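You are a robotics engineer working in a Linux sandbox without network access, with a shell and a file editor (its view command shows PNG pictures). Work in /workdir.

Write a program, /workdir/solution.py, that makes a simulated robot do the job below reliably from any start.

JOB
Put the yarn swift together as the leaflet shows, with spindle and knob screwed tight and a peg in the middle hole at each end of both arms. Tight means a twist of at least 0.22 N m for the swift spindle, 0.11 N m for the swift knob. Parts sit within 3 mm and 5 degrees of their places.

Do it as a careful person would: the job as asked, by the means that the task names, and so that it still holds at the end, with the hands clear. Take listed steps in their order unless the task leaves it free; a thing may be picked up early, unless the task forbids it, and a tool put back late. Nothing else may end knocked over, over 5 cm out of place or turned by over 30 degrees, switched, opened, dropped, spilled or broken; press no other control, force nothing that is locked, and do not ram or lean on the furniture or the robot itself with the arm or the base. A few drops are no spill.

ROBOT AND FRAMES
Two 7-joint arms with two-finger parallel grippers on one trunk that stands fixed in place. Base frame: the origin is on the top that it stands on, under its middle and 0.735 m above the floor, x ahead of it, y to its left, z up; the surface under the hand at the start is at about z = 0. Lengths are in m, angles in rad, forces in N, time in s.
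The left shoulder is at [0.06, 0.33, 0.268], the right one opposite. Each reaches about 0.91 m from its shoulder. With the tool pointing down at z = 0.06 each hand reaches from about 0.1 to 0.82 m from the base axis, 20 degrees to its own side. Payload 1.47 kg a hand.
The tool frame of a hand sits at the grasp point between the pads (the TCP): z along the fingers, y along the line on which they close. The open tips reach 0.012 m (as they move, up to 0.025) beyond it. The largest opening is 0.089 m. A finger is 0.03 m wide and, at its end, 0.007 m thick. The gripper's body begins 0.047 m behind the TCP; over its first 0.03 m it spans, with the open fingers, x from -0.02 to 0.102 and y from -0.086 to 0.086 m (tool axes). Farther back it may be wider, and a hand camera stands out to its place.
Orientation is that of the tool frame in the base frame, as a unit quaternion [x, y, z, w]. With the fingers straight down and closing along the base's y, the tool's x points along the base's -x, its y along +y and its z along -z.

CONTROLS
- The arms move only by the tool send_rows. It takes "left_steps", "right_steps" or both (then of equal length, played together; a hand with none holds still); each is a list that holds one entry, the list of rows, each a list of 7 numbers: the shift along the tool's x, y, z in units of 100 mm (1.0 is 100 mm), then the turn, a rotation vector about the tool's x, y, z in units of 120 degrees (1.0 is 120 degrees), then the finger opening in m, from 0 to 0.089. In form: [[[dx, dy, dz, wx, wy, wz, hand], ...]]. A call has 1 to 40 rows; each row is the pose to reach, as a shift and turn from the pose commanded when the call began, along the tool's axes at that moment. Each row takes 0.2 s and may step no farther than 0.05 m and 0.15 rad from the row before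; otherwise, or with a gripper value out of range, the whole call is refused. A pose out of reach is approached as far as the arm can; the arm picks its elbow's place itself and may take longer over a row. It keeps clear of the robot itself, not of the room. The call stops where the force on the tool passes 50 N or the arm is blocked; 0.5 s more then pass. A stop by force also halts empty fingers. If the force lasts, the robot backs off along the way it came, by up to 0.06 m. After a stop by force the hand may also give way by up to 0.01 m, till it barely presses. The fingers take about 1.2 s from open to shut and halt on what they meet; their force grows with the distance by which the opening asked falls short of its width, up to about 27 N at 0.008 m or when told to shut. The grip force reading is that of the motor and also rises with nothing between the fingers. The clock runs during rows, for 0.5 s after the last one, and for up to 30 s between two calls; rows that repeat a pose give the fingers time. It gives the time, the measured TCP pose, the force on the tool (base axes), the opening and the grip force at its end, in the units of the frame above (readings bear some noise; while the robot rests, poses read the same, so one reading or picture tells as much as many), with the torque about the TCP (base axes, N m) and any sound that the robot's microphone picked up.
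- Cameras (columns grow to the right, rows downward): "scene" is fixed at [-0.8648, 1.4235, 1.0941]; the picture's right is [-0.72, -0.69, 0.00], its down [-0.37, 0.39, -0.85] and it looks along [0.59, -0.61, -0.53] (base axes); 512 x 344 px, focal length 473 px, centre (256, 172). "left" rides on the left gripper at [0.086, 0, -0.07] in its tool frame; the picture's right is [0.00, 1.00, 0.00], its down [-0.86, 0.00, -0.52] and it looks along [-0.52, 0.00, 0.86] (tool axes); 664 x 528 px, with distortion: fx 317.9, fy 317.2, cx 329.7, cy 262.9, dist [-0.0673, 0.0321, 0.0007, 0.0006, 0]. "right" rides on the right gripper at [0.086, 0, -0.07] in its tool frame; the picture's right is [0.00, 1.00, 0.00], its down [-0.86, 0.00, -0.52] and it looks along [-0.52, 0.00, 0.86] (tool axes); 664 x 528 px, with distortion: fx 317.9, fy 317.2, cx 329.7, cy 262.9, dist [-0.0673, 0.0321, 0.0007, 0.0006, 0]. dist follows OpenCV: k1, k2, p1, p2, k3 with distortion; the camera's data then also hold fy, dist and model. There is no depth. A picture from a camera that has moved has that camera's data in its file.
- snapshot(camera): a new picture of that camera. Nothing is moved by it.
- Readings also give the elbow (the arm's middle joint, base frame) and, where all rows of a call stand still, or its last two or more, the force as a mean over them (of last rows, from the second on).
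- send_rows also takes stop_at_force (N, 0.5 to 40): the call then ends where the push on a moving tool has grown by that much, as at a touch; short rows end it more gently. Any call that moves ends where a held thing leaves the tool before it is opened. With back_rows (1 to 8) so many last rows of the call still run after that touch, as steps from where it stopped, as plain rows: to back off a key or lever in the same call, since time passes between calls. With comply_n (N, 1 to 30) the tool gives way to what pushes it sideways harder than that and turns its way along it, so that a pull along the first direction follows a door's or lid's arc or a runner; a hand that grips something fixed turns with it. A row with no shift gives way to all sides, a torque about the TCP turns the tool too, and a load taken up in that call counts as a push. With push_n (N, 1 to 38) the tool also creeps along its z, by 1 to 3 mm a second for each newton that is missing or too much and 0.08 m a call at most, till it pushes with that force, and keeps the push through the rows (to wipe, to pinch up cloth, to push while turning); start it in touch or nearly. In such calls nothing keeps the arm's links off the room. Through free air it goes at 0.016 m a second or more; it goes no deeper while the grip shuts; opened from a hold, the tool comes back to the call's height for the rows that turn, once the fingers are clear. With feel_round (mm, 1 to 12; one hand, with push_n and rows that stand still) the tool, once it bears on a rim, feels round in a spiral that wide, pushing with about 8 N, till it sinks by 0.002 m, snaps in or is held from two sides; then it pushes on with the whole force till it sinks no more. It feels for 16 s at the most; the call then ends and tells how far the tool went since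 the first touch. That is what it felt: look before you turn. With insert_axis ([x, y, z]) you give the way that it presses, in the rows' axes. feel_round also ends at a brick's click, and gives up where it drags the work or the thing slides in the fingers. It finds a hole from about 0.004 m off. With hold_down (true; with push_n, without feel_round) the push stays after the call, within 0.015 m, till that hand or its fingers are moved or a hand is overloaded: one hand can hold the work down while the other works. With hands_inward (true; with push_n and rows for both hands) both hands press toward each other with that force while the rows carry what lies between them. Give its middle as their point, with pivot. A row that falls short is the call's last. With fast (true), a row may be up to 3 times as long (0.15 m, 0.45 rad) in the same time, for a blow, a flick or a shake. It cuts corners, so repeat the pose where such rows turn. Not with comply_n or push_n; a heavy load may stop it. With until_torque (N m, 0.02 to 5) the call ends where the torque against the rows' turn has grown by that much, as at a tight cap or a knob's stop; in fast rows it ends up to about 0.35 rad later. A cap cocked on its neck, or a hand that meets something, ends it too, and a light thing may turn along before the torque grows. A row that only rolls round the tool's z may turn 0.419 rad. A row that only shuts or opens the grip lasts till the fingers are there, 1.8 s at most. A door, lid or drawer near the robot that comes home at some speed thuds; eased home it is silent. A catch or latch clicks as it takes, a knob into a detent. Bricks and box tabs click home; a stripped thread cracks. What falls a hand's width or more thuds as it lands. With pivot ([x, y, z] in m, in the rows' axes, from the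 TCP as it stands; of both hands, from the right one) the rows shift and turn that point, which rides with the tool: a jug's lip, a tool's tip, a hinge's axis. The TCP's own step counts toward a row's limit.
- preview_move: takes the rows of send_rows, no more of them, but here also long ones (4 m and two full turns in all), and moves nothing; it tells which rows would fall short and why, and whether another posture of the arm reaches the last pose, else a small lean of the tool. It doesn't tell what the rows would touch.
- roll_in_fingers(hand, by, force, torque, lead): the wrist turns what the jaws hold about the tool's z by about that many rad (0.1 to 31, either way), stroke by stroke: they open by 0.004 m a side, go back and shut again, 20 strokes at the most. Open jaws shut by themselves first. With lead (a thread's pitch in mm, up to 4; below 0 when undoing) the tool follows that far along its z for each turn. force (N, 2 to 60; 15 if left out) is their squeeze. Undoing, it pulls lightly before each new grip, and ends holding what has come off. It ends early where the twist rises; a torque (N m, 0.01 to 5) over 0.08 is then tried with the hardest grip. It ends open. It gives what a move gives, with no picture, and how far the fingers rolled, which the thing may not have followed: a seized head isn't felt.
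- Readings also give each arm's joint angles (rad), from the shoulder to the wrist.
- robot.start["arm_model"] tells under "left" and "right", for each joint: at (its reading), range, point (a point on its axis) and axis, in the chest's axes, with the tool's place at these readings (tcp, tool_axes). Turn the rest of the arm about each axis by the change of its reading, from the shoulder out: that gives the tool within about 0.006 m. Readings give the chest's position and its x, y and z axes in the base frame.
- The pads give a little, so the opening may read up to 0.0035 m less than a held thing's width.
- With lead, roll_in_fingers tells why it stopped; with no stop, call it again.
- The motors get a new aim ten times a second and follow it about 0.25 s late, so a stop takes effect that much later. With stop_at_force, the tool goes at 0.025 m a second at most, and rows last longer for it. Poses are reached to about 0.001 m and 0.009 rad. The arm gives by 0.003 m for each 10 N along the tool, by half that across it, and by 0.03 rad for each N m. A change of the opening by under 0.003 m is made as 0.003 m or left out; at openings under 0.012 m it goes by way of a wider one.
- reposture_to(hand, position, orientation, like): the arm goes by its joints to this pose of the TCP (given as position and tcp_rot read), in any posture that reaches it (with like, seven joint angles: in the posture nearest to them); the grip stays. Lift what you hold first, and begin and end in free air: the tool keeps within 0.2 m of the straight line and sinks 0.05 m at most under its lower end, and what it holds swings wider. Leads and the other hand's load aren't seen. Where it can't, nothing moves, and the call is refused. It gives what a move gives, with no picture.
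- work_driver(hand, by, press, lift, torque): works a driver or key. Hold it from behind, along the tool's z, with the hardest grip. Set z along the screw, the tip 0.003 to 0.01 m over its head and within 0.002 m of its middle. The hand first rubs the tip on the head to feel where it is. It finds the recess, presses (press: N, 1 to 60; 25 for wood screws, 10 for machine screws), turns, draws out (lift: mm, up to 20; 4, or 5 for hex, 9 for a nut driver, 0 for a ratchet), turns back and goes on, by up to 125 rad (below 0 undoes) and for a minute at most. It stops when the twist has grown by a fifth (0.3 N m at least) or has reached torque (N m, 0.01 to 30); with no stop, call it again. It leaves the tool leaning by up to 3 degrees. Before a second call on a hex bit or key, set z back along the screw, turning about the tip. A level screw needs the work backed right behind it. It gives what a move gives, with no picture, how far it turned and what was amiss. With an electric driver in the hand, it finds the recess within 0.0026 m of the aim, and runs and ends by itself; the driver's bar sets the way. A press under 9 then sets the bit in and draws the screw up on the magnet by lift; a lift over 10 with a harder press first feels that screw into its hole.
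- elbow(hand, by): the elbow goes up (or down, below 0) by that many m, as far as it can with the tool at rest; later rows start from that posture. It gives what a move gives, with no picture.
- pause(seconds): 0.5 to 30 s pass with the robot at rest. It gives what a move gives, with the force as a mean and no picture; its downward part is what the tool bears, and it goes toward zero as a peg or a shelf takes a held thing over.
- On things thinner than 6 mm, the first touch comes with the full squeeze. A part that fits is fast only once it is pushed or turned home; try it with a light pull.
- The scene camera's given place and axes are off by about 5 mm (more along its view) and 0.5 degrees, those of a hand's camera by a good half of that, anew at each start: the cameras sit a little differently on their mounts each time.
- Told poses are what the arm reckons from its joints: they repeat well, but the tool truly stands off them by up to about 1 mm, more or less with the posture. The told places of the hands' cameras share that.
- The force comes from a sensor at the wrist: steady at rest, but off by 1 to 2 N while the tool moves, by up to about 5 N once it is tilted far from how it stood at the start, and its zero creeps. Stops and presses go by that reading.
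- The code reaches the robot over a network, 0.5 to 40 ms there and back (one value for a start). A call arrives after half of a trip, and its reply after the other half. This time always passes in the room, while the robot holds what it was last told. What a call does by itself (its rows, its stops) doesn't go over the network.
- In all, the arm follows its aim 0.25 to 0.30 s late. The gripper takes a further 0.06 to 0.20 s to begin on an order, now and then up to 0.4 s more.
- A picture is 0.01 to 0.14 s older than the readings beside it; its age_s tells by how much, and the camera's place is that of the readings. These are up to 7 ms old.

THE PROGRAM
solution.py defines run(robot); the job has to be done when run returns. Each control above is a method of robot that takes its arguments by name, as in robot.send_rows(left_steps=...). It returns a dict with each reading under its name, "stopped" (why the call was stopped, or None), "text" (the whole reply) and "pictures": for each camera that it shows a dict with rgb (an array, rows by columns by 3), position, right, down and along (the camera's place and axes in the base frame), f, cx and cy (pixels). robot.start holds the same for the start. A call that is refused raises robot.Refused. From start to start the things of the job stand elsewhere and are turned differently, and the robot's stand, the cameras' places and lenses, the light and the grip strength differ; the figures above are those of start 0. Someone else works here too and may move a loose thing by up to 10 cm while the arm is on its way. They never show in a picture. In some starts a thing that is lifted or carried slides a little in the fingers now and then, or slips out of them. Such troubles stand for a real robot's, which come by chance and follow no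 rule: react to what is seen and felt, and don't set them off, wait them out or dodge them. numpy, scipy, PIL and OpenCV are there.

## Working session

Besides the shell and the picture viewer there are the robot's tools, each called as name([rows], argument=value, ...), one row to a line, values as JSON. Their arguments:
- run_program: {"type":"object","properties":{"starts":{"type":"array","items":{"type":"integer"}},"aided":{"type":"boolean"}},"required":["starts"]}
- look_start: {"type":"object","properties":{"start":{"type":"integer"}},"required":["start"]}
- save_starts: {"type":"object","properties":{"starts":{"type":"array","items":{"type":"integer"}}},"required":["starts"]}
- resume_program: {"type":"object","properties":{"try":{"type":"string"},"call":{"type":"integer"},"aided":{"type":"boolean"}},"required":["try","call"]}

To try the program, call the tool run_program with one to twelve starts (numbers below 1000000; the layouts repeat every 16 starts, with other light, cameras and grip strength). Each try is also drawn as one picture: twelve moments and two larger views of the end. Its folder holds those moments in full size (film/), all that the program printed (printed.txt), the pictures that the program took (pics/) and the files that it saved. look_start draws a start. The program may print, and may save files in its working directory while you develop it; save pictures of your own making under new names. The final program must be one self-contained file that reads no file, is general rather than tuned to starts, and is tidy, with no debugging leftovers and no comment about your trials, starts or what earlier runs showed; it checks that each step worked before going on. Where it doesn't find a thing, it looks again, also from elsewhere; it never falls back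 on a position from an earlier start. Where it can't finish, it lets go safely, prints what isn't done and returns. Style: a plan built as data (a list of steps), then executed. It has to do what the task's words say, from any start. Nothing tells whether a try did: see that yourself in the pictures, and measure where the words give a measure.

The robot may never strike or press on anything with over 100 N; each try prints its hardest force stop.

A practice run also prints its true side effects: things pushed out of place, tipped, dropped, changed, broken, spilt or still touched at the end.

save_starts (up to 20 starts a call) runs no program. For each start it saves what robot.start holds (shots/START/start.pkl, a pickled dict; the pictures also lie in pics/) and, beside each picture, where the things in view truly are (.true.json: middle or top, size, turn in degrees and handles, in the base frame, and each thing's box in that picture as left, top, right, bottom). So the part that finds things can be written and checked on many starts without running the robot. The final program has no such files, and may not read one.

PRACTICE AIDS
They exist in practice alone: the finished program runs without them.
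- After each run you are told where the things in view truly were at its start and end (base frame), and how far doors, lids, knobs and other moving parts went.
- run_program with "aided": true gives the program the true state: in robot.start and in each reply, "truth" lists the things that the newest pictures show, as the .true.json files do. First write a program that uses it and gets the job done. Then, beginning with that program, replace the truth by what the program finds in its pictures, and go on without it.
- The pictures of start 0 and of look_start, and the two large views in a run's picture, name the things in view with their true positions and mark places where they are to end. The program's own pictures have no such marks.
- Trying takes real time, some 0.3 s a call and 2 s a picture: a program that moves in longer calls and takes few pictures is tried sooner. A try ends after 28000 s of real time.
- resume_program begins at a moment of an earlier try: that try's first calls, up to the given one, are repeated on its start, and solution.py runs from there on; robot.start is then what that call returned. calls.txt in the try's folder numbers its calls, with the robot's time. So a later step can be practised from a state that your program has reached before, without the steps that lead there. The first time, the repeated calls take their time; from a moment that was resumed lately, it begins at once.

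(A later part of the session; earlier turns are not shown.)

```bash
cd /workdir && wc -l src/* && cat src/a_geom.py src/b_see.py
```

```text
  222 src/a_geom.py
  267 src/b_see.py
  189 src/c_find.py
  221 src/d_hand.py
  339 src/e_work.py
  420 src/f_job.py
 1658 total
"""Put the yarn swift together.

The hand cameras find the parts and measure them by fitting their known outlines to the pictures.
Grasps and paths are checked against a height map of what was seen, and every fit is made by feel.
PLAN, at the end of the file, lists the steps; run() carries them out.  Units: m, rad, N, N m.
"""
import contextlib
import functools
import itertools
import math
from dataclasses import dataclass, replace

import cv2
import numpy as np
from scipy.spatial.transform import Rotation

PI = math.pi
inv = np.linalg.inv
norm = np.linalg.norm


class Setback(Exception):
    """Something did not go as meant; the message tells what was seen or felt."""


# ---------------------------------------------------------------- poses (4 x 4 matrices)

def pose(place=(0, 0, 0), turn=(0, 0, 0)):
    result = np.eye(4)
    result[:3, :3] = cv2.Rodrigues(np.array(turn, float))[0]
    result[:3, 3] = place
    return result


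def shift(x=0.0, y=0.0, z=0.0):
    return pose((x, y, z))


def about(x=0.0, y=0.0, z=0.0):
    return pose(turn=(x, y, z))


def apply(frame, points):
    """Points given in a frame, or in each of a stack of frames, as seen from outside."""
    return np.asarray(points) @ np.swapaxes(frame[..., :3, :3], -1, -2) + frame[..., None, :3, 3]


def placed(frame, place):
    return shift(*(place - frame[:3, 3])) @ frame


def turn_of(frame):
    return Rotation.from_matrix(frame[:3, :3]).as_rotvec()


def apart(a, b):
    """Distance and angle between two poses."""
    return norm(a[:3, 3] - b[:3, 3]), norm(turn_of(inv(a) @ b))


def close(a, b):
    distance, angle = apart(a, b)
    return distance < 0.012 and angle < 0.12


def wrap(angle, period=2 * PI):
    return (angle + period / 2) % period - period / 2


def heading(vector):
    return math.atan2(vector[1], vector[0])


def lean(axis):
    """The shortest turn that takes the vertical to this axis."""
    pivot = np.array([-axis[1], axis[0], 0.0])
    size = norm(pivot)
    return pivot / size * math.atan2(size, axis[2]) if size > 1e-9 else np.array([PI * (axis[2] < 0), 0, 0])


def tilt(frame):
    return norm(lean(frame[:3, 2]))


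def levelled(frame, share=1.0):
    """The frame with that share of its tilt taken out."""
    return placed(pose(turn=-share * lean(frame[:3, 2])) @ frame, frame[:3, 3])


DOWN = about(y=PI)


def tool(yaw, pitch=0.0):
    """The tool pointing down; a negative pitch leans the wrist toward the camera's side."""
    return about(z=yaw) @ about(y=pitch) @ DOWN


def between(start, end, share):
    return shift(*share * (end - start)[:3, 3]) @ start @ about(*share * turn_of(inv(start) @ end))


def line(start, end, step, turn_step=0.13):
    """Poses along the straight way from one pose to another."""
    distance, angle = apart(start, end)
    count = max(1, math.ceil(distance / step), math.ceil(angle / turn_step))
    return [between(start, end, k / count) for k in range(1, count + 1)]


# ---------------------------------------------------------------- the parts

# A paint is two colour directions; going into a thing, the colour grows along one of them.
PAINTS = {
    'red': ((1.0, -1.2, 0.0), (1.0, -1.2, 0.0)),
    'pale': ((0.4, 0.9, -0.6), (0.4, 0.9, -0.6)),
    'white': ((0.0, 0.1, 0.9), (-0.8, 0.0, 0.8)),
    'steel': ((0.0, 0.2, 0.6), (-0.8, 0.0, 0.6)),
    'green': ((-0.9, 0.4, 0.0), (-0.9, 0.4, 0.0)),
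    'bore': ((-0.4, -0.4, -0.2), (-0.4, -0.4, -0.2)),
    'crease': ((0.4, 0.3, 0.1), (-0.4, -0.3, -0.1)),
}


def box(xs, ys, zs):
    return np.array(list(itertools.product(xs, ys, zs)), float)


def surface(sides, spacing):
    """Points all over the faces of a box."""
    points = box(*(np.linspace(*side, math.ceil(abs(side[1] - side[0]) / spacing) + 1) for side in sides))
    return points[((points == points.min(0)) | (points == points.max(0))).any(1)]


def circle(radius, z, x=0.0, count=36):
    angles = np.arange(count) * 2 * PI / count
    return np.column_stack([x + radius * np.cos(angles), radius * np.sin(angles), np.full(count, z)])


def lathe(*profile):
    return np.vstack([circle(radius, z) for radius, z in profile])


@dataclass(frozen=True, eq=False)
class Shape:
    """A part, upright as in the finished swift, with its origin in the middle of the face it sits on."""
    solids: tuple           # convex pieces: (corners, paint)
    bores: tuple = ()       # holes seen from above: (x, z, radius), the middle one first
    width: float = 0.0      # between the fingers
    height: float = 0.0     # of the piece that is gripped
    length: float = 0.0     # of a bar, along x; 0 for a round part
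    notch_up: bool = False

    @property
    def corners(self):
        return np.vstack([corners for corners, _ in self.solids])

    def skin(self):
        """Points all over the part."""
        pieces = []
        for corners, _ in self.solids:
            points = surface(np.column_stack([corners.min(0), corners.max(0)]), 0.012)
            if not self.length:
                points[:, :2] /= (norm(points[:, :2], axis=1, keepdims=True) / corners[:, 0].max()).clip(1)
            pieces.append(points)
        return np.vstack(pieces)


def bar(length, width, height, paint, notch_up, bore, peg_holes=()):
    sides, gap = (-width / 2, width / 2), width / 2 + 0.0004
    whole, notched = ((0, height / 2), (height / 2, height))[::1 if notch_up else -1]
    solids = [box((end * gap, end * length / 2), sides, notched) for end in (-1, 1)]
    solids.append(box((-length / 2, length / 2), sides, whole))
    bores = [(0.0, height / 2 if notch_up else height, bore)]
    bores += [(end * x, height, 0.00515) for end in (-1, 1) for x in peg_holes]
    return Shape(tuple((solid, paint) for solid in solids), tuple(bores), width, height, length, notch_up)


PEG_HOLES = (0.109, 0.145, 0.181)
LOWER_FOOT = bar(0.24, 0.032, 0.022, 'red', True, 0.0035)
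UPPER_FOOT = bar(0.24, 0.032, 0.022, 'red', False, 0.0043)
LOWER_ARM = bar(0.4, 0.028, 0.018, 'pale', True, 0.0043, PEG_HOLES)
UPPER_ARM = bar(0.4, 0.028, 0.018, 'pale', False, 0.0043, PEG_HOLES)
ARMS = (LOWER_ARM, UPPER_ARM)
RING = Shape(((lathe((0.0144, 0), (0.015, 0.0006), (0.015, 0.0074), (0.0144, 0.008)), 'white'),),
             ((0.0, 0.007, 0.0043),), 0.03, 0.008)
KNOB = Shape(((lathe((0.014, 0), (0.016, 0.002), (0.016, 0.022), (0.014, 0.024)), 'red'),), (), 0.032, 0.024)
SPINDLE = Shape(((lathe((0.0157, 0), (0.017, 0.0013), (0.017, 0.0231), (0.0157, 0.0244)), 'red'),
                 (lathe((0.0022, -0.0165), (0.0032, -0.0155), (0.0032, 0)), 'steel'),
                 (lathe((0.0034, 0.0244), (0.0034, 0.068), (0.0024, 0.069)), 'steel')), (), 0.034, 0.0244)
PEG = Shape(((lathe((0.008, 0), (0.008, 0.079)), 'red'),
             (lathe((0.0094, 0), (0.0094, 0.009), (0.008, 0.013)), 'red'),
             (lathe((0.008, 0.0737), (0.0099, 0.079), (0.0099, 0.0833), (0.0089, 0.085)), 'red'),
             (lathe((0.0034, -0.016), (0.0049, -0.0145), (0.0049, 0)), 'red')), (), 0.016, 0.085)
BOARD_TOP, RACK_TOP, LEAFLET_TOP = 0.009, 0.027, 0.275
BOARD = Shape(((box((-0.46, 0.46), (-0.15, 0.15), (0, BOARD_TOP)), 'green'),), (), 0.3, BOARD_TOP, 0.92)
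RACK = Shape(((box((-0.09, 0.09), (-0.016, 0.016), (0, 0.018)), 'pale'),), (), 0.032, 0.018, 0.18)
BLOCK = Shape(((box((-0.018, 0.018), (-0.018, 0.018), (0, 0.018)), 'pale'),), ((0.0, 0.018, 0.0045),),
              0.036, 0.018, 0.036)


@dataclass(eq=False)
class Part:
    name: str
    shape: Shape
    pose: np.ndarray = None     # None while it is not known
    base: 'Part' = None         # what it is mounted on; None while it is loose
    astray: bool = False        # whether pose is only where it was lost

    @property
    def middle(self):
        return apply(self.pose, [(0, 0, self.shape.height / 2)])[0]

    def at(self, frame):
        return replace(self, pose=frame)

    def skin(self):
        return apply(self.pose, self.shape.skin)

    def gap(self, points, axes=3):
        """How far the nearest of the points lies from the box round the part; with 2 axes, as seen from above."""
        local, corners = apply(inv(self.pose), points), self.shape.corners
        return norm((local - local.clip(corners.min(0), corners.max(0)))[:, :axes], axis=1).min()
# ---------------------------------------------------------------- pictures

SHOULDERS = {'left': np.array([0.06, 0.33, 0.268]), 'right': np.array([0.06, -0.33, 0.268])}
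# The robot's own pieces on the table, as convex solids: the arms' bases and the mast between them.
STANDS = [*(lathe((radius, 0), (radius, top)) + shoulder * (1, 1, 0)
            for shoulder in SHOULDERS.values() for radius, top in ((0.062, 0.012), (0.049, 0.5))),
          lathe((0.047, 0), (0.04, 0.06)), box((-0.13, 0.07), (-0.025, 0.025), (0.09, 0.105)),
          lathe((0.018, 0.1), (0.018, 0.5)) - (0.007, 0, 0)]


def finger_reach(opening):
    """How far the finger tips stand beyond the TCP."""
    return float(np.interp(opening, (0.03, 0.04, 0.05, 0.07, 0.089), (0.025, 0.024, 0.0229, 0.0186, 0.0121)))


def finger_boxes(opening):
    """The fingers and their links in the tool's frame, as (xs, ys, zs)."""
    inner, tip = opening / 2, finger_reach(opening)
    pieces = ((0.015, 0.007, 0.0, 0.02), (0.015, 0.013, 0.018, 0.04), (0.018, 0.024, 0.036, 0.06),
              (0.018, 0.045, 0.055, 0.085))
    return [((-wide, wide), (side * inner, side * (inner + thick)), (tip - end, tip - start))
            for side in (-1, 1) for wide, thick, start, end in pieces]


class View:
    """A picture of a hand camera.  mount is that camera's correction: a shift and a turn in its own axes."""

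    def __init__(self, picture, mount, tcp, opening):
        self.image = cv2.GaussianBlur(picture['rgb'].astype(np.float32), (0, 0), 0.7)
        axes = np.column_stack([picture['right'], picture['down'], picture['along']])
        self.told = pose(picture['position'], Rotation.from_matrix(axes).as_rotvec())
        self.focal = np.array([picture['f'], picture.get('fy', picture['f'])])
        self.centre = np.array([picture['cx'], picture['cy']])
        self.distortion = picture.get('dist', (0, 0, 0, 0, 0))
        self.mount, self.tcp, self.opening = mount, tcp, opening
        self.refresh()

    def refresh(self):
        """Take up the present correction, and mask what the gripper hides."""
        self.camera = self.told @ pose(self.mount[:3], self.mount[3:])
        self.free = np.ones(self.image.shape[:2], np.uint8)
        for piece in finger_boxes(self.opening):
            self.paint(self.free, apply(self.tcp, box(*piece)), 0)
        self.free[-50:] = 0
        self.free = cv2.erode(self.free, np.ones((5, 5), np.uint8), borderValue=0)

    def paint(self, image, corners, value):
        if self.depth(corners).min() > 0.005:
            cv2.fillConvexPoly(image, cv2.convexHull(self.project(corners).round().astype(np.int32)), value)

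    def depth(self, points):
        return (points - self.camera[:3, 3]) @ self.camera[:3, 2]

    def rays(self, points):
        local = (points - self.camera[:3, 3]) @ self.camera[:3, :3]
        return local[..., :2] / np.maximum(local[..., 2:], 0.005)

    def project(self, points):
        k1, k2, p1, p2, k3 = self.distortion
        x, y = np.moveaxis(self.rays(points), -1, 0)
        r = np.minimum(x * x + y * y, 2.5)
        gain = 1 + r * (k1 + r * (k2 + r * k3))
        bent = [x * gain + 2 * p1 * x * y + p2 * (r + 2 * x * x), y * gain + 2 * p2 * x * y + p1 * (r + 2 * y * y)]
        return np.stack(bent, -1) * self.focal + self.centre

    def sample(self, image, pixels):
        """Values of an image at a 2-d array of pixel places; 0 outside it."""
        return cv2.remap(image, pixels.clip(-9, 9999).astype(np.float32), None, cv2.INTER_LINEAR)

    def shows(self, pixels):
        return self.sample(self.free, pixels) > 0


# ---------------------------------------------------------------- fitting outlines

FLAT = (0.01, 0.01, 0.0003, 0.002, 0.002, 0.2)      # how far a pose may be off: x, y, z and turns about them
LEANING = (0.01, 0.01, 0.004, 0.3, 0.3, 0.2)
STANDING = (0.01, 0.01, 0.0003, 0.3, 0.3, 0.2)
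LEVEL = (0.005, 0.005, 1e-6, 1e-6, 1e-6, 0.05)
ROCKING = (0.002, 0.002, 0.0003, 0.01, 0.03, 0.02)
IN_PLACE = (0.003, 0.003, 0.0003, 0.04, 0.04, 0.04)
BETWEEN_FINGERS = (0.003, 0.003, 0.0005, 0.005, 0.005, 0.03)
IN_FINGERS = (0.002, 0.001, 0.0005, 0.01, 0.05, 0.01)    # along and about the tool's axes
SLIDING = (0.006, 0.001, 0.004, 0.02, 0.2, 0.02)
MOUNT_SLACK = (0.003, 0.003, 0.005, 0.006, 0.006, 0.006)
PICTURE_DRIFT = 1.0                                 # pixels


class Silhouette:
    """The outline of a convex solid in a view."""

    def __init__(self, view, corners, paint):
        rays = view.rays(corners)
        order = cv2.convexHull((rays * 1000).astype(np.float32), returnPoints=False).ravel()
        sides = np.roll(rays[order], -1, 0) - rays[order]
        self.corners, self.paint, self.top = corners[order], paint, corners[:, 2].max()
        self.depths = np.maximum(view.depth(self.corners), 0.005)
        self.lengths = norm(sides, axis=1) + 1e-12
        self.normals = np.column_stack([sides[:, 1], -sides[:, 0]]) / self.lengths[:, None]
        self.offsets = (rays[order] * self.normals).sum(1)

    def points(self, spacing):
        """Points of the solid, evenly spread along the outline, and its outward normals there."""
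        ends = np.concatenate([[0], np.cumsum(np.minimum(self.lengths, 3))])
        along = np.arange(spacing / 2, ends[-1], spacing)
        side = np.searchsorted(ends, along) - 1
        following = (side + 1) % len(self.corners)
        share = (along - ends[side]) / np.diff(ends)[side]
        near, far = (1 - share) / self.depths[side], share / self.depths[following]
        share = (far / (near + far))[:, None]
        return self.corners[side] * (1 - share) + self.corners[following] * share, self.normals[side]

    def covers(self, rays):
        return (rays @ self.normals.T - self.offsets).max(1) < 0


def silhouettes(view, part):
    return [Silhouette(view, apply(part.pose, corners), paint) for corners, paint in part.shape.solids]


BORDER, CREASE, FAINT = 0, -1, -2       # labels of outline points; k > 0 is the rim of the kth bore


def outline(view, part, own, foreign):
    """Where a part should show edges: points, outward normals, paints and labels."""
    shape, pixel, to_part = part.shape, 1 / view.focal[0], inv(part.pose)
    facing = np.sign(apply(to_part, [view.camera[:3, 3]])[0, 2])
    pieces = []
    for solid, (corners, paint) in zip(own, shape.solids):
        covers = [each for each in own if each is not solid] + foreign
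        pieces.append((solid, 4 * pixel, FAINT if paint == 'steel' else BORDER, covers, None))
        if paint != 'steel' and shape is not BOARD:
            rim = corners if shape.length else corners[norm(corners[:, :2], axis=1) > 0.88 * corners[:, 0].max()]
            face = rim[facing * rim[:, 2] > (facing * rim[:, 2]).max() - 0.0015]
            pieces.append((Silhouette(view, apply(part.pose, face), 'crease'), 4 * pixel,
                           CREASE if shape.length else FAINT, covers, solid))
    for label, (x, z, radius) in enumerate(shape.bores, 1):
        rim = Silhouette(view, apply(part.pose, circle(radius, z, x)), 'bore')
        pieces.append((rim, rim.lengths.sum() / 16, label, foreign, None))
    found = []
    for piece, spacing, label, covers, within in pieces:
        points, normals = piece.points(spacing)
        if len(points):
            keep = view.shows(view.project(points)[None])[0] & (view.depth(points) > 0.02)
            rays, out = view.rays(points), 1.5 * pixel * normals
            for cover in covers:
                keep &= ~(cover.covers(rays + out) & (cover.paint == piece.paint))
                keep &= ~((cover.covers(rays + out) | cover.covers(rays - out)) & (cover.top > points[:, 2] + 0.001))
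            if within is not None:
                keep &= within.covers(rays + 2 * out)
            if shape.length and shape is not BOARD:     # a bar's lower edges are lost in its shadow
                keep &= np.abs(apply(to_part, points)[:, 2] - shape.height * (facing < 0)) > 0.001
            count = keep.sum()
            found.append((points[keep], normals[keep], np.tile(PAINTS[piece.paint], (count, 1, 1)),
                          np.full(count, label), np.full(count, piece.paint in ('bore', 'crease'))))
    return [np.concatenate(column) for column in zip(*found)]


def find_edges(view, pixels, normals, paints, by_brightness, reach):
    """Offset and strength of the likeliest edge along each normal, within reach pixels."""
    steps = np.arange(-reach - 2, reach + 2.01, 0.5)
    lines = pixels[:, None] + steps[None, :, None] * normals[:, None]
    across = (normals[:, ::-1] * (-1, 1))[:, None]
    colour = sum(view.sample(view.image, lines + k * across) for k in (-1.2, 0, 1.2)) / 3
    slope = np.einsum('nsc,npc->nsp', colour[:, :-2] - colour[:, 2:], paints).max(2)
    free = view.shows(lines)
    peak = free[:, :-2] & free[:, 2:] & (slope >= np.roll(slope, 1, 1)) & (slope > np.roll(slope, -1, 1))
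    peak[:, [0, -1]] = False
    index, steps = np.arange(1, len(steps) - 1), steps[1:-1]
    inner, outer = (colour[:, (index + k).clip(0, len(index) + 1)] + 4 for k in (-3, 3))
    light_in, light_out = inner.sum(2, keepdims=True), outer.sum(2, keepdims=True)
    change = norm(inner / light_in - outer / light_out, axis=2) + 0.08 * np.abs(np.log(light_in / light_out))[..., 0]
    score = np.where(by_brightness[:, None], slope, change * np.sqrt((slope / 12).clip(0, 1)))
    best = (score * peak * np.exp(-0.6 * (steps / reach) ** 2)).argmax(1).clip(1, len(steps) - 2)
    rows = np.arange(len(best))
    before, at, after = (slope[rows, best + k] for k in (-1, 0, 1))
    offset = steps[best] + (0.25 * (before - after) / np.minimum(before - 2 * at + after, -1e-6)).clip(-0.3, 0.3)
    return offset, at * peak[rows, best]


@dataclass
class Fit:
    parts: list         # at their fitted poses
    marks: np.ndarray   # per outline point: view, part, label, whether on an edge, whether red just inside

    def share(self, view=None, part=None, label=None):
        """The share of the chosen outline points that lie on an edge."""
        marks = self.marks[(self.marks[:, 2] != FAINT) | (self.marks[:, 3] > 0)]
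        for column, wanted in enumerate((view, part, label)):
            if wanted is not None:
                marks = marks[marks[:, column] == wanted]
        return marks[:, 3].sum() / max(len(marks), 12)

    @property
    def quality(self):
        """From 0 to 1: how well the first part fits, by its edges, its middle hole and its colour."""
        shape, own = self.parts[0].shape, self.marks[(self.marks[:, 1] == 0) & (self.marks[:, 2] == BORDER)]
        edges = (self.share(part=0) + max((self.share(view, 0) for view in set(own[:, 0])), default=0)) / 2
        red = own[:, 4].sum() / max(len(own), 1)
        plausible = red > 0.3 if shape.solids[0][1] == 'red' else red < 0.6
        return (0.6 * edges + 0.4 * self.share(part=0, label=1) if shape.bores else edges) * (1 if plausible else 0.5)

    @property
    def pose(self):
        return self.parts[0].pose


def fit(parts, views, slack, frame=None, swing=0.0, reach=8, others=(), mount=None):
    """Move the parts as one body, about the frame's origin and axes, till their outlines lie on the views' edges.

    The swift's arms may also swing singly about the frame's z.  Others only hide things.  A given mount is fitted as well.
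    The unknowns are: the body's pose, the swings, a small drift of each picture, and the mount.
    """
    frame = parts[0].pose if frame is None else frame
    local = [inv(frame) @ part.pose for part in parts]
    swings = [max(swing * (part.shape in ARMS), 1e-7) for part in parts]
    drifts = [PICTURE_DRIFT if len(views) > 1 else 1e-3] * 2 * len(views)
    slack = np.concatenate([slack, swings, drifts, MOUNT_SLACK if mount is not None else []])
    state = np.concatenate([np.zeros(6 + len(swings) + len(drifts)), mount if mount is not None else []])
    drift = state[6 + len(swings):][:len(drifts)].reshape(-1, 2)
    hiding = [[solid for other in others for solid in silhouettes(view, other)] for view in views]

    def moved():
        body = frame @ pose(state[:3], state[3:6])
        return body, [part.at(body @ about(z=state[6 + k]) @ local[k]) for k, part in enumerate(parts)]

    marks = np.zeros((0, 5), int)
    for span in [r for r in (20, 14, 11, 8, 6, 4) if r <= reach] + [3, 2, 2]:
        body, now = moved()
        rows, edges, labels, reds = [], [], [], []
        for v, view in enumerate(views):
            solids = [silhouettes(view, part) for part in now]
            for k, part in enumerate(now):
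                foreign = hiding[v] + [solid for j, group in enumerate(solids) if j != k for solid in group]
                edge = outline(view, part, solids[k], foreign)
                if not edge or len(edge[0]) < 3:
                    continue
                points, normals, paints, label, by_brightness = edge
                pixels = view.project(points)
                pull = ((view.project(points + 1e-5 * np.eye(3)[:, None]) - pixels) * normals).sum(2).T / 1e-5
                twist = np.cross(points - body[:3, 3], pull) @ body[:3, :3]
                row = [pull @ frame[:3, :3], twist, twist[:, 2:] * (np.arange(len(parts)) == k),
                       np.kron(np.arange(len(views)) == v, normals)]
                if mount is not None:
                    axes = view.camera[:3, :3]
                    row += [-pull @ axes, -np.cross(points - view.camera[:3, 3], pull) @ axes]
                rows.append(np.hstack(row))
                edges.append(find_edges(view, pixels + drift[v], normals, paints, by_brightness, span))
                labels += [(v, k, each) for each in label]
                inside = view.sample(view.image, (pixels + drift[v] - 2.5 * normals)[None])[0] + 3
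                reds += list(inside[:, 0] > 1.35 * inside[:, 1])
        if not rows:
            break
        rows, (offset, strength) = np.vstack(rows), np.hstack(edges)
        step = np.zeros(len(state))
        for round_ in range(6):
            scale = max(0.6, span / (1 + round_) / 1.5)
            weight = ((strength - 2) / 8).clip(0, 1) / (1 + ((offset - rows @ step) / scale) ** 2) ** 2 / (2 * scale) ** 2
            step = np.linalg.solve(rows.T @ (rows * weight[:, None]) + np.diag(slack ** -2.0),
                                   rows.T @ (weight * offset) - state / slack ** 2)
        state += step
        marks = np.column_stack([labels, (np.abs(offset - rows @ step) < 1.3) & (strength > 4), reds])
        if mount is not None:
            mount[:] = state[-6:]
            for view in views:
                view.refresh()
    return Fit(moved()[1], marks)
```

```bash
cd /workdir && cat src/c_find.py src/d_hand.py
```

```text
# ---------------------------------------------------------------- finding things

CELL = 0.002    # of the maps
UPRIGHT, LYING = np.eye(4), about(y=PI / 2)
SPINDLE_DIP = 0.28      # the spindle lies on its collar alone, or also on its tip
RESTS = {SPINDLE: [LYING], PEG: [UPRIGHT, LYING], KNOB: [UPRIGHT, LYING]}


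def disc(diameter):
    cells = int(diameter / CELL) | 1
    return cv2.getStructuringElement(cv2.MORPH_ELLIPSE, (cells, cells))


def spread(views, points):
    """What the views show at a grid of points, as maps of how red, green, white and hole-like it is there."""
    total, weights = np.zeros((4, *points.shape[:2]), np.float32), np.full(points.shape[:2], 1e-3, np.float32)
    for view in views:
        clear = view.free.copy()
        for solid in STANDS:
            view.paint(clear, np.minimum(solid, (1, 1, 0.105)), 0)
        pixels, depth = view.project(points), view.depth(points)
        weight = (view.sample(clear, pixels) * (depth > 0.03) / (depth ** 2 + 0.01)).astype(np.float32)
        if weight.any():
            red, green, blue = np.log(np.moveaxis(view.sample(view.image, pixels), -1, 0) + 3)
            total += weight * np.stack([((red - green - 0.22) / 0.15).clip(0, 1) * (blue - green > -0.85),
                                        ((green - red - 0.02) / 0.08).clip(0, 1) * (green > blue),
                                        cv2.morphologyEx(blue, cv2.MORPH_TOPHAT, disc(0.042)).clip(0, 0.5) * 2,
                                        cv2.morphologyEx(green, cv2.MORPH_BLACKHAT, disc(0.016)).clip(0, 0.7) / 0.7])
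            weights += weight
    maps = dict(zip(('red', 'green', 'white', 'bore'), total / weights))
    return dict(maps, steel=maps['white'])


def grid(low, high):
    """Points at height 0; rows go along y and columns along x."""
    x, y = np.meshgrid(np.arange(low[0], high[0], CELL), np.arange(low[1], high[1], CELL))
    return np.stack([x, y, np.zeros_like(x)], -1)


def fill(image, corners, origin, value):
    """Draw the plan of a convex solid into a map whose first cell lies at origin."""
    cells = ((corners[:, :2] - origin) / CELL * 16).round().astype(np.int32)
    cv2.fillConvexPoly(image, cv2.convexHull(cells), value, shift=4)


def templates(shape, frame):
    """Kernels, by kind of map, that answer to the shape lying so, with its middle over the origin."""
    half = math.ceil(np.abs(apply(frame, shape.corners)[:, :2]).max() / CELL) + 6
    masks, whole = {}, np.zeros((2 * half + 1,) * 2, np.uint8)
    for corners, paint in shape.solids:
        for mask in (masks.setdefault(paint, np.zeros_like(whole)), whole):
            fill(mask, apply(frame, corners), -half * CELL, 1)
    margins = {paint: cv2.dilate(mask, disc(0.018)) * (1 - whole) for paint, mask in masks.items()}
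    if shape.bores and frame[2, 2] > 0.9:
        masks['bore'] = np.zeros_like(whole)
        for x, z, radius in shape.bores:
            fill(masks['bore'], apply(frame, circle(radius - 0.0015, z, x)), -half * CELL, 1)
        margins['bore'] = whole * (1 - cv2.dilate(masks['bore'], disc(0.008)))
    return {paint: (mask / mask.sum() - 0.8 * margins[paint] / margins[paint].sum()).astype(np.float32)
            for paint, mask in masks.items() if paint != 'pale'}


def squared(part, dip=SPINDLE_DIP):
    """The nearest pose in which the part stands or lies squarely on the table, the board or the rack."""
    up = part.pose[2, :3]
    if part.shape.length or abs(up[2]) > 0.7:
        rest = np.sign(up) * (np.abs(up) == np.abs(up).max())
    else:
        rest = up * (1, 1, 0) + (0, 0, -dip * (part.shape is SPINDLE and up[2] < -dip / 2))
    frame = pose(part.middle, -lean(part.pose[:3, :3] @ rest)) @ shift(*-part.middle) @ part.pose
    if part.shape is PEG and rest[2] > 0.5:
        return shift(z=RACK_TOP - frame[2, 3]) @ frame
    lowest = apply(frame, part.shape.corners)[:, 2].min()
    return shift(z=BOARD_TOP * (lowest > BOARD_TOP / 2) - lowest) @ frame


def measure(part, views, others=(), reach=8):
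    """The best fit of a loose part near its pose; it is taken to lean only where that fits clearly better."""
    def attempt(frame, slack, span):
        guess = part.at(frame)
        return fit([guess], views, slack, shift(*guess.middle), reach=span, others=others)

    in_hole = part.shape is PEG and tilt(part.pose) < 0.6
    leaning = STANDING if in_hole else LEANING
    free, retries = attempt(part.pose, leaning, reach), []
    if 0.2 < free.quality < 0.8 and part.shape.length:
        retries = [squared(free.parts[0]) @ shift(x) for x in (-0.016, -0.008, 0.008, 0.016)]
    elif 0.2 < free.quality < 0.8 and part.shape in (RING, KNOB):
        retries = [pose(free.parts[0].middle, (0.55 * math.cos(way), 0.55 * math.sin(way), 0))
                   @ shift(z=-part.shape.height / 2) for way in np.arange(6) * PI / 3]
    elif free.quality < 0.6 and in_hole:
        retries = [levelled(part.pose) @ about(size * math.cos(way), size * math.sin(way))
                   for size in (0.15, 0.3) for way in np.arange(12) * PI / 6]
    free = max([free] + [attempt(frame, leaning, 6) for frame in retries], key=lambda each: each.quality)
    square = attempt(squared(free.parts[0]), FLAT, 6)
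    return square if square.quality > free.quality - (0.02 if part.shape.length else 0.08) else free


class Scene:
    """What is known of the table: the board and the things on and around it."""

    def __init__(self, parts, board=None):
        self.parts = {part.name: part for part in parts}
        self.board = board

    def known(self, *without):
        return [part for part in self.parts.values()
                if part.pose is not None and part.name not in [other.name for other in without]]

    def off_board(self, points):
        """How far points lie outside the board's edge; below 0 on the board."""
        local = apply(inv(self.board.pose), points)
        return (np.abs(local[..., :2]) - (BOARD.length / 2, BOARD.width / 2)).max(-1)

    def ground(self, points):
        return BOARD_TOP * (self.off_board(points) < 0)

    def leaflet(self, points):
        """The height to keep above for the leaflet, which leans back from the board's far edge."""
        local = apply(inv(self.board.pose), points)
        beyond = local[..., 1] - BOARD.width / 2 - 0.012
        return (beyond * 1.4).clip(0, LEAFLET_TOP) * (np.abs(local[..., 0]) < 0.36)

    def find_board(self, views):
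        """The board's x runs along it to the right, and its y away from the robot."""
        points = grid((-0.2, -0.9), (0.8, 0.9)) + (0, 0, BOARD_TOP)
        green = cv2.morphologyEx((spread(views, points)['green'] > 0.5).astype(np.uint8), cv2.MORPH_OPEN, disc(0.02))
        _, patches, sizes, _ = cv2.connectedComponentsWithStats(cv2.dilate(green, disc(0.07)))
        cells = points[(patches == sizes[1:, cv2.CC_STAT_AREA].argmax() + 1) & (green > 0)] if green.any() else []
        if len(cells) * CELL ** 2 < 0.3 * BOARD.length * BOARD.width:
            raise Setback('the green board is not in the pictures')
        middle, size, angle = cv2.minAreaRect(cells[:, :2].astype(np.float32))
        yaw = wrap(math.radians(angle) + PI / 2 * (size[0] < size[1]) + PI / 2, PI) - PI / 2
        guess = Part('board', BOARD, pose((*middle, 0), (0, 0, yaw)))
        self.board = fit([guess], views, FLAT, reach=14, others=self.known()).parts[0]

    def candidates(self, part, rest, views, around, radius):
        """Poses, best first, at which the maps look like the part resting so."""
        area = apply(self.board.pose, box((-0.68, 0.68), (-0.45, 0.3), (0,)))[:, :2]
        low, high = area.min(0), area.max(0)
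        if around is not None:
            margin = radius + part.shape.length / 2 + 0.05
            low, high = np.maximum(low, around[:2] - margin), np.minimum(high, around[:2] + margin)
        if (high - low).min() < 0.05:
            return []
        points, frame = grid(low, high), rest @ shift(z=-part.shape.height / 2)
        frame = shift(z=-apply(frame, part.shape.corners)[:, 2].min()) @ frame
        floor, upright = self.ground(points), rest[2, 2] > 0.9
        feature = part.shape.bores[-1][1] if part.shape.bores else 0.93 * part.shape.height
        level = apply(frame, [(0, 0, feature if upright else part.shape.height / 2)])[0, 2]
        maps = spread(views, points + (floor + level)[..., None] * (0, 0, 1))
        taken = (self.leaflet(points) > 0.02).astype(np.uint8)
        for other in self.known(part):
            for corners, _ in other.shape.solids:
                fill(taken, apply(other.pose, corners), low, 1)
        extent = norm(apply(frame, part.shape.corners)[:, :2], axis=1).max()
        if part.shape.length:
            yaws = np.arange(0, PI, 0.006 / extent)
        else:
            yaws = [0.0] if abs(rest[2, 2]) > 0.9 else np.arange(0, 2 * PI, 0.008 / extent)
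        best, which = np.full(floor.shape, -9.0, np.float32), np.zeros(floor.shape)
        maps = {paint: each * (1 - taken) for paint, each in maps.items()}
        for yaw in yaws:
            score = sum(cv2.filter2D(maps[paint], -1, kernel, borderType=cv2.BORDER_CONSTANT)
                        for paint, kernel in templates(part.shape, about(z=yaw) @ frame).items())
            which[score > best] = yaw
            best = np.maximum(best, score)
        peaks = (best == cv2.dilate(best, disc(0.03))) & (best > 0.2) & (taken == 0)
        if around is not None:
            peaks &= norm(points[..., :2] - around[:2], axis=2) < radius
        order = np.argsort(2 * self.off_board(points[peaks]).clip(0) - best[peaks])[:8]
        return [pose(point + (0, 0, z), (0, 0, yaw)) @ frame
                for point, z, yaw in zip(points[peaks][order], floor[peaks][order], which[peaks][order])]

    def search(self, part, views, around=None, radius=0.2):
        """The best fit of the part in the views, however it rests; None if it is not there."""
        others, best = self.known(part), None
        rests = RESTS.get(part.shape, [UPRIGHT])
        for frame in (frame for rest in rests for frame in self.candidates(part, rest, views, around, radius)):
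            guess = part.at(frame)
            near = sorted((view for view in views if view.shows(view.project(guess.middle)[None, None]).all()),
                          key=lambda view: norm(view.camera[:3, 3] - guess.middle))[:3]
            found = measure(guess.at(squared(guess)), near, others, 6)
            if found.quality > (best.quality if best else 0.55) and all(
                    other.gap([found.parts[0].middle]) > 0 for other in others):
                best = found
                if best.quality > 0.88:
                    break
        return best
# ---------------------------------------------------------------- room to move

GRIPPER_BOXES = [((-0.02, 0.102), (-0.05, 0.05), (-0.077, -0.047)), ((-0.04, 0.11), (-0.06, 0.06), (-0.12, -0.077)),
                 ((-0.06, -0.04), (-0.025, 0.025), (-0.125, -0.077)), ((-0.05, 0.05), (-0.06, 0.06), (-0.3, -0.12))]
FULL_OPENING = 0.089


@functools.lru_cache
def gripper_points(opening):
    return np.vstack([surface(sides, 0.008) for sides in finger_boxes(opening)]
                     + [surface(sides, 0.017) for sides in GRIPPER_BOXES])


def drawn_back(frame, distance):
    """A tool pose moved out to that distance from the nearer arm's base; a leaning tool goes out backward."""
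    offset = min(((frame[:3, 3] - each)[:2] for each in SHOULDERS.values()), key=norm)
    way = 0.2 * offset / norm(offset) - frame[:2, 2] * (frame[:2, 2] @ offset < 0)
    return shift(*way / norm(way) * max(distance - norm(offset), 0)) @ frame


class Terrain:
    """The heights of all that stands on the table, each thing widened by a margin."""
    ORIGIN, SIZE = np.array([-0.4, -1.1]), np.array([700, 1100])

    def __init__(self, scene, margin, *without, extra=()):
        self.scene = scene
        solids = [apply(part.pose, corners) for part in scene.known(*without) for corners, _ in part.shape.solids]
        heights = np.zeros(self.SIZE[::-1], np.float32)
        for solid in sorted([*solids, *STANDS, *extra], key=lambda solid: solid[:, 2].max()):
            fill(heights, solid, self.ORIGIN, solid[:, 2].max())
        self.heights = cv2.dilate(heights, disc(2 * margin))

    def clearance(self, points):
        """The least height of the points over what is under them."""
        if self.scene.board is None:
            return points[..., 2].min(-1) - LEAFLET_TOP
        cells = ((points[..., :2] - self.ORIGIN) / CELL).round().astype(int).clip(0, self.SIZE - 1)
        floor = np.maximum(self.scene.ground(points), self.scene.leaflet(points))
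        return (points[..., 2] - np.maximum(floor, self.heights[cells[..., 1], cells[..., 0]])).min(-1)


# ---------------------------------------------------------------- a hand

TWIST_RANGE = (-2 * PI + 0.25, -0.25)   # of the tool's yaw against the arm's azimuth
GIVE = np.array([0.00015, 0.00015, 0.0003])     # how the arm yields along the tool's axes, per N


class Hand:
    """One arm with its gripper and camera.  aim is the commanded pose, tcp the measured one."""

    def __init__(self, robot, side):
        self.robot, self.side, self.shoulder = robot, side, SHOULDERS[side]
        self.outward = 1 if side == 'left' else -1
        self.mount = np.zeros(6)
        self.load = self.grip = self.taken_at = None    # the part held, its pose in the tool's frame, the tool's then
        self.read(robot.start)
        self.aim, self.opening = self.tcp, FULL_OPENING

    def read(self, reply):
        def reading(name):
            return np.array(reply[f'{self.side}_{name}'])
        self.tcp = pose(reading('position'), Rotation.from_quat(reading('tcp_rot')).as_rotvec())
        self.force, self.torque, self.width = reading('wrist_force'), reading('ft_torque'), float(reading('width'))
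        self.twist = self.outward * reading('joint angles')[6] - PI

    def look(self):
        reply = self.robot.snapshot(camera=self.side)
        return View(reply['pictures'][self.side], self.mount, self.tcp, self.width)

    # Poses round the shoulder: radius, azimuth, height, twist, and the tool's lean about two level axes.

    def polar(self, frame, twist=-PI):
        offset = frame[:3, 3] - self.shoulder
        azimuth = heading(offset)
        turned = about(z=-azimuth) @ frame @ DOWN
        leaning = lean(turned[:3, 2])
        yaw = heading((pose(turn=-leaning) @ turned)[:3, 0])
        return np.array([norm(offset[:2]), azimuth, frame[2, 3], twist + wrap(yaw - twist), *leaning[:2]])

    def unpolar(self, radius, azimuth, height, twist, lean_x=0.0, lean_y=0.0):
        return (shift(*self.shoulder[:2], height) @ about(z=azimuth) @ shift(radius)
                @ about(lean_x, lean_y) @ tool(twist))

    def arc(self, start, end):
        change = end - start
        length = norm([change[0], change[1] * max(start[0], end[0]), change[2]])
        turn = (norm(change[4:]) + abs(change[1] + change[3])
                + abs(change[1]) * max(norm(start[4:]), norm(end[4:])))
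        count = math.ceil(max(length / 0.04, turn / 0.13) - 1e-6)
        return [self.unpolar(*(start + change * k / count)) for k in range(1, count + 1)]

    def strain(self, frame):
        """A guess at how awkward a pose is for the arm; infinite where it is plainly out of reach."""
        points = apply(frame, [(0, -0.03, -0.09), (0, 0.03, -0.09), (0, 0, -0.3)])     # the palm's sides, the wrist
        room = min((norm((points - each)[:, :2], axis=1) - (0.128, 0.128, 0.178)).min() for each in SHOULDERS.values())
        stretch, twist = norm(points[2] - self.shoulder), self.polar(frame)[3]
        if room < 0 or stretch > 0.725 or not TWIST_RANGE[0] < twist < TWIST_RANGE[1]:
            return math.inf
        return max(0.07 - room, 0) * 10 + max(stretch - 0.6, 0) * 8 + 0.02 * (twist + PI) ** 2

    def body(self, sag=0.0):
        """Points of the gripper and its load, which may sag that far to either side, in the tool's frame."""
        if self.load is None:
            return gripper_points(self.opening)
        return np.vstack([gripper_points(round(self.width, 3))]
                         + [self.load.at(about(y=angle) @ self.grip).skin() for angle in {-sag, sag}])

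    def solids(self):
        return [apply(self.tcp, box(*sides)) for sides in GRIPPER_BOXES + finger_boxes(self.width)]

    def ways(self, start, end, terrain, keep_out):
        """Ways between two polar poses, as (height, stops), that do their turning that far from the arms' bases."""
        body = self.body(sag=0.1)
        first, last = (self.polar(drawn_back(self.unpolar(*each), keep_out), each[3]) for each in (start, end))
        swept = np.eye(6)[3] * (last[1] - first[1])
        for detour in ([], [np.r_[first[:3], last[3:]] + swept], [np.r_[last[:3], first[3:]] - swept],
                       [np.r_[0.36, (first[1:] + last[1:]) / 2]]):
            if all(TWIST_RANGE[0] < each[3] < TWIST_RANGE[1] for each in detour):
                stops = np.array([start, first, *detour, last, end]) * (1, 1, 0, 1, 1, 1)
                needs = [0.018 - terrain.clearance(apply(np.array([self.unpolar(*a)] + self.arc(a, b)), body)).min()
                         for a, b in zip(stops, stops[1:])]
                stops[:, 2] = np.max([needs[:1] + needs, needs + needs[-1:],
                                      [start[2]] * 2 + [min(start[2], end[2])] * len(detour) + [end[2]] * 2], axis=0)
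                yield max(needs) + 0.02 * len(detour), [start, *stops, end]

    def route(self, goal, terrain):
        """Poses to the goal, if there is a way: straight up, across as low as the terrain allows, and straight down."""
        start, end = self.polar(self.aim, self.twist), self.polar(goal)
        far = norm((self.aim - goal)[:2, 3]) > 0.05 or norm(end[3:] - start[3:]) > 0.5
        for keep_out in (0.27 * far, 0):
            ways = itertools.islice(self.ways(start, end, terrain, keep_out), None if far else 1)
            height, stops = min(ways, key=lambda way: way[0])
            if height < 0.4:
                return [each for a, b in zip(stops, stops[1:]) for each in self.arc(a, b)] + [goal]
        return []

    def rows(self, poses, opening):
        rows, last = [], np.zeros(3)
        for step in inv(self.aim) @ np.array(poses):
            turn = turn_of(step)
            last = min((turn * (1 + laps * 2 * PI / max(norm(turn), 1e-9)) for laps in (0, -1, 1, -2)),
                       key=lambda each: norm(each - last))
            rows.append([*map(float, step[:3, 3] / 0.1), *map(float, last / (2 * PI / 3)), float(opening)])
        return {self.side + '_steps': [rows]}

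    def reaches(self, poses, opening):
        poses = poses[::-math.ceil(len(poses) / 36)][::-1]
        try:
            return self.robot.preview_move(**self.rows(poses, opening))['text'].startswith('every row is in reach')
        except self.robot.Refused:
            return False

    def send(self, poses, **options):
        """One call through the poses.  Returns whether it was stopped."""
        reply = self.robot.send_rows(**self.rows(poses, self.opening), **options)
        self.read(reply)
        (distance, angle), (miss, turn_miss) = apart(self.aim, poses[-1]), apart(poses[-1], self.tcp)
        lost = reply['stopped'] or miss > 0.005 or turn_miss > 0.05
        trust = 1.0 if lost else min(1.0, 10 * distance + angle)
        self.aim = between(poses[-1], self.tcp, trust)
        if self.load is not None:
            self.load.pose = self.tcp @ self.grip
            if self.width < self.load.shape.width - 0.007:
                part, self.load = self.load, None
                part.astray = True
                raise Setback(f'the {part.name} slipped out of the {self.side} hand')
        return bool(reply['stopped'])

    def play(self, poses):
        """Go through the poses in free air and come to rest."""
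        poses = poses + poses[-1:] * 2
        for k in range(0, len(poses), 22):
            chunk = poses[k:k + 22]
            if self.send(chunk) or apart(self.tcp, chunk[-1])[0] > 0.012 or apart(self.tcp, chunk[-1])[1] > 0.1:
                raise Setback(f'the {self.side} hand was held up on its way')

    def glide(self, goal, step=0.03):
        self.play(line(self.aim, goal, step))

    def rise(self, by, step=0.02):
        self.glide(shift(z=by) @ self.aim, step)

    def lower(self, height, force, step):
        """Go straight down to that height, or till the force grows by that much.  Returns whether it touched."""
        goal = shift(z=height - self.aim[2, 3]) @ self.aim
        poses = line(self.aim, goal, step)
        for k in range(0, len(poses), 40):
            if self.send(poses[k:k + 40], stop_at_force=force):
                self.aim = shift(z=self.tcp[2, 3] - height) @ goal
                return True
        return False

    def descend(self, goal, what):
        """Go over the goal and straight down to it, round something; a touch at the very end is no matter."""
        self.glide(shift(z=self.aim[2, 3] - goal[2, 3]) @ goal)
        if self.lower(goal[2, 3], 5, 0.004):
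            if self.tcp[2, 3] > goal[2, 3] + 0.003:
                raise Setback(f'the fingers met something on their way down to {what}')
            self.rise(0.002)

    def circle(self, centre, first, last):
        """Go once round a pose, on a level spiral from the first radius to the last."""
        shares = np.linspace(0, 1, 7 + round(2500 * (first + last)))
        places = (first + shares * (last - first)) * np.exp(2j * PI * shares)
        self.send([shift(place.real, place.imag) @ centre for place in (*places, places[-1])])

    def roll(self, angle, step, **options):
        """Turn about the tool's axis, clockwise from above.  Returns whether it was stopped."""
        count = min(math.ceil(abs(angle) / step), 40)
        return self.send([self.aim @ about(z=angle * k / count) for k in range(1, count + 1)], **options)

    def set_opening(self, opening):
        if opening != self.opening:
            self.opening = opening
            self.send([self.aim])

    def ease(self, free_force):
        """Give way till the force reads as it did in free air."""
        axes = self.tcp[:3, :3]
        self.send([shift(*axes @ (GIVE * ((self.force - free_force) @ axes))) @ self.aim] * 2)
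        self.aim = self.tcp
```

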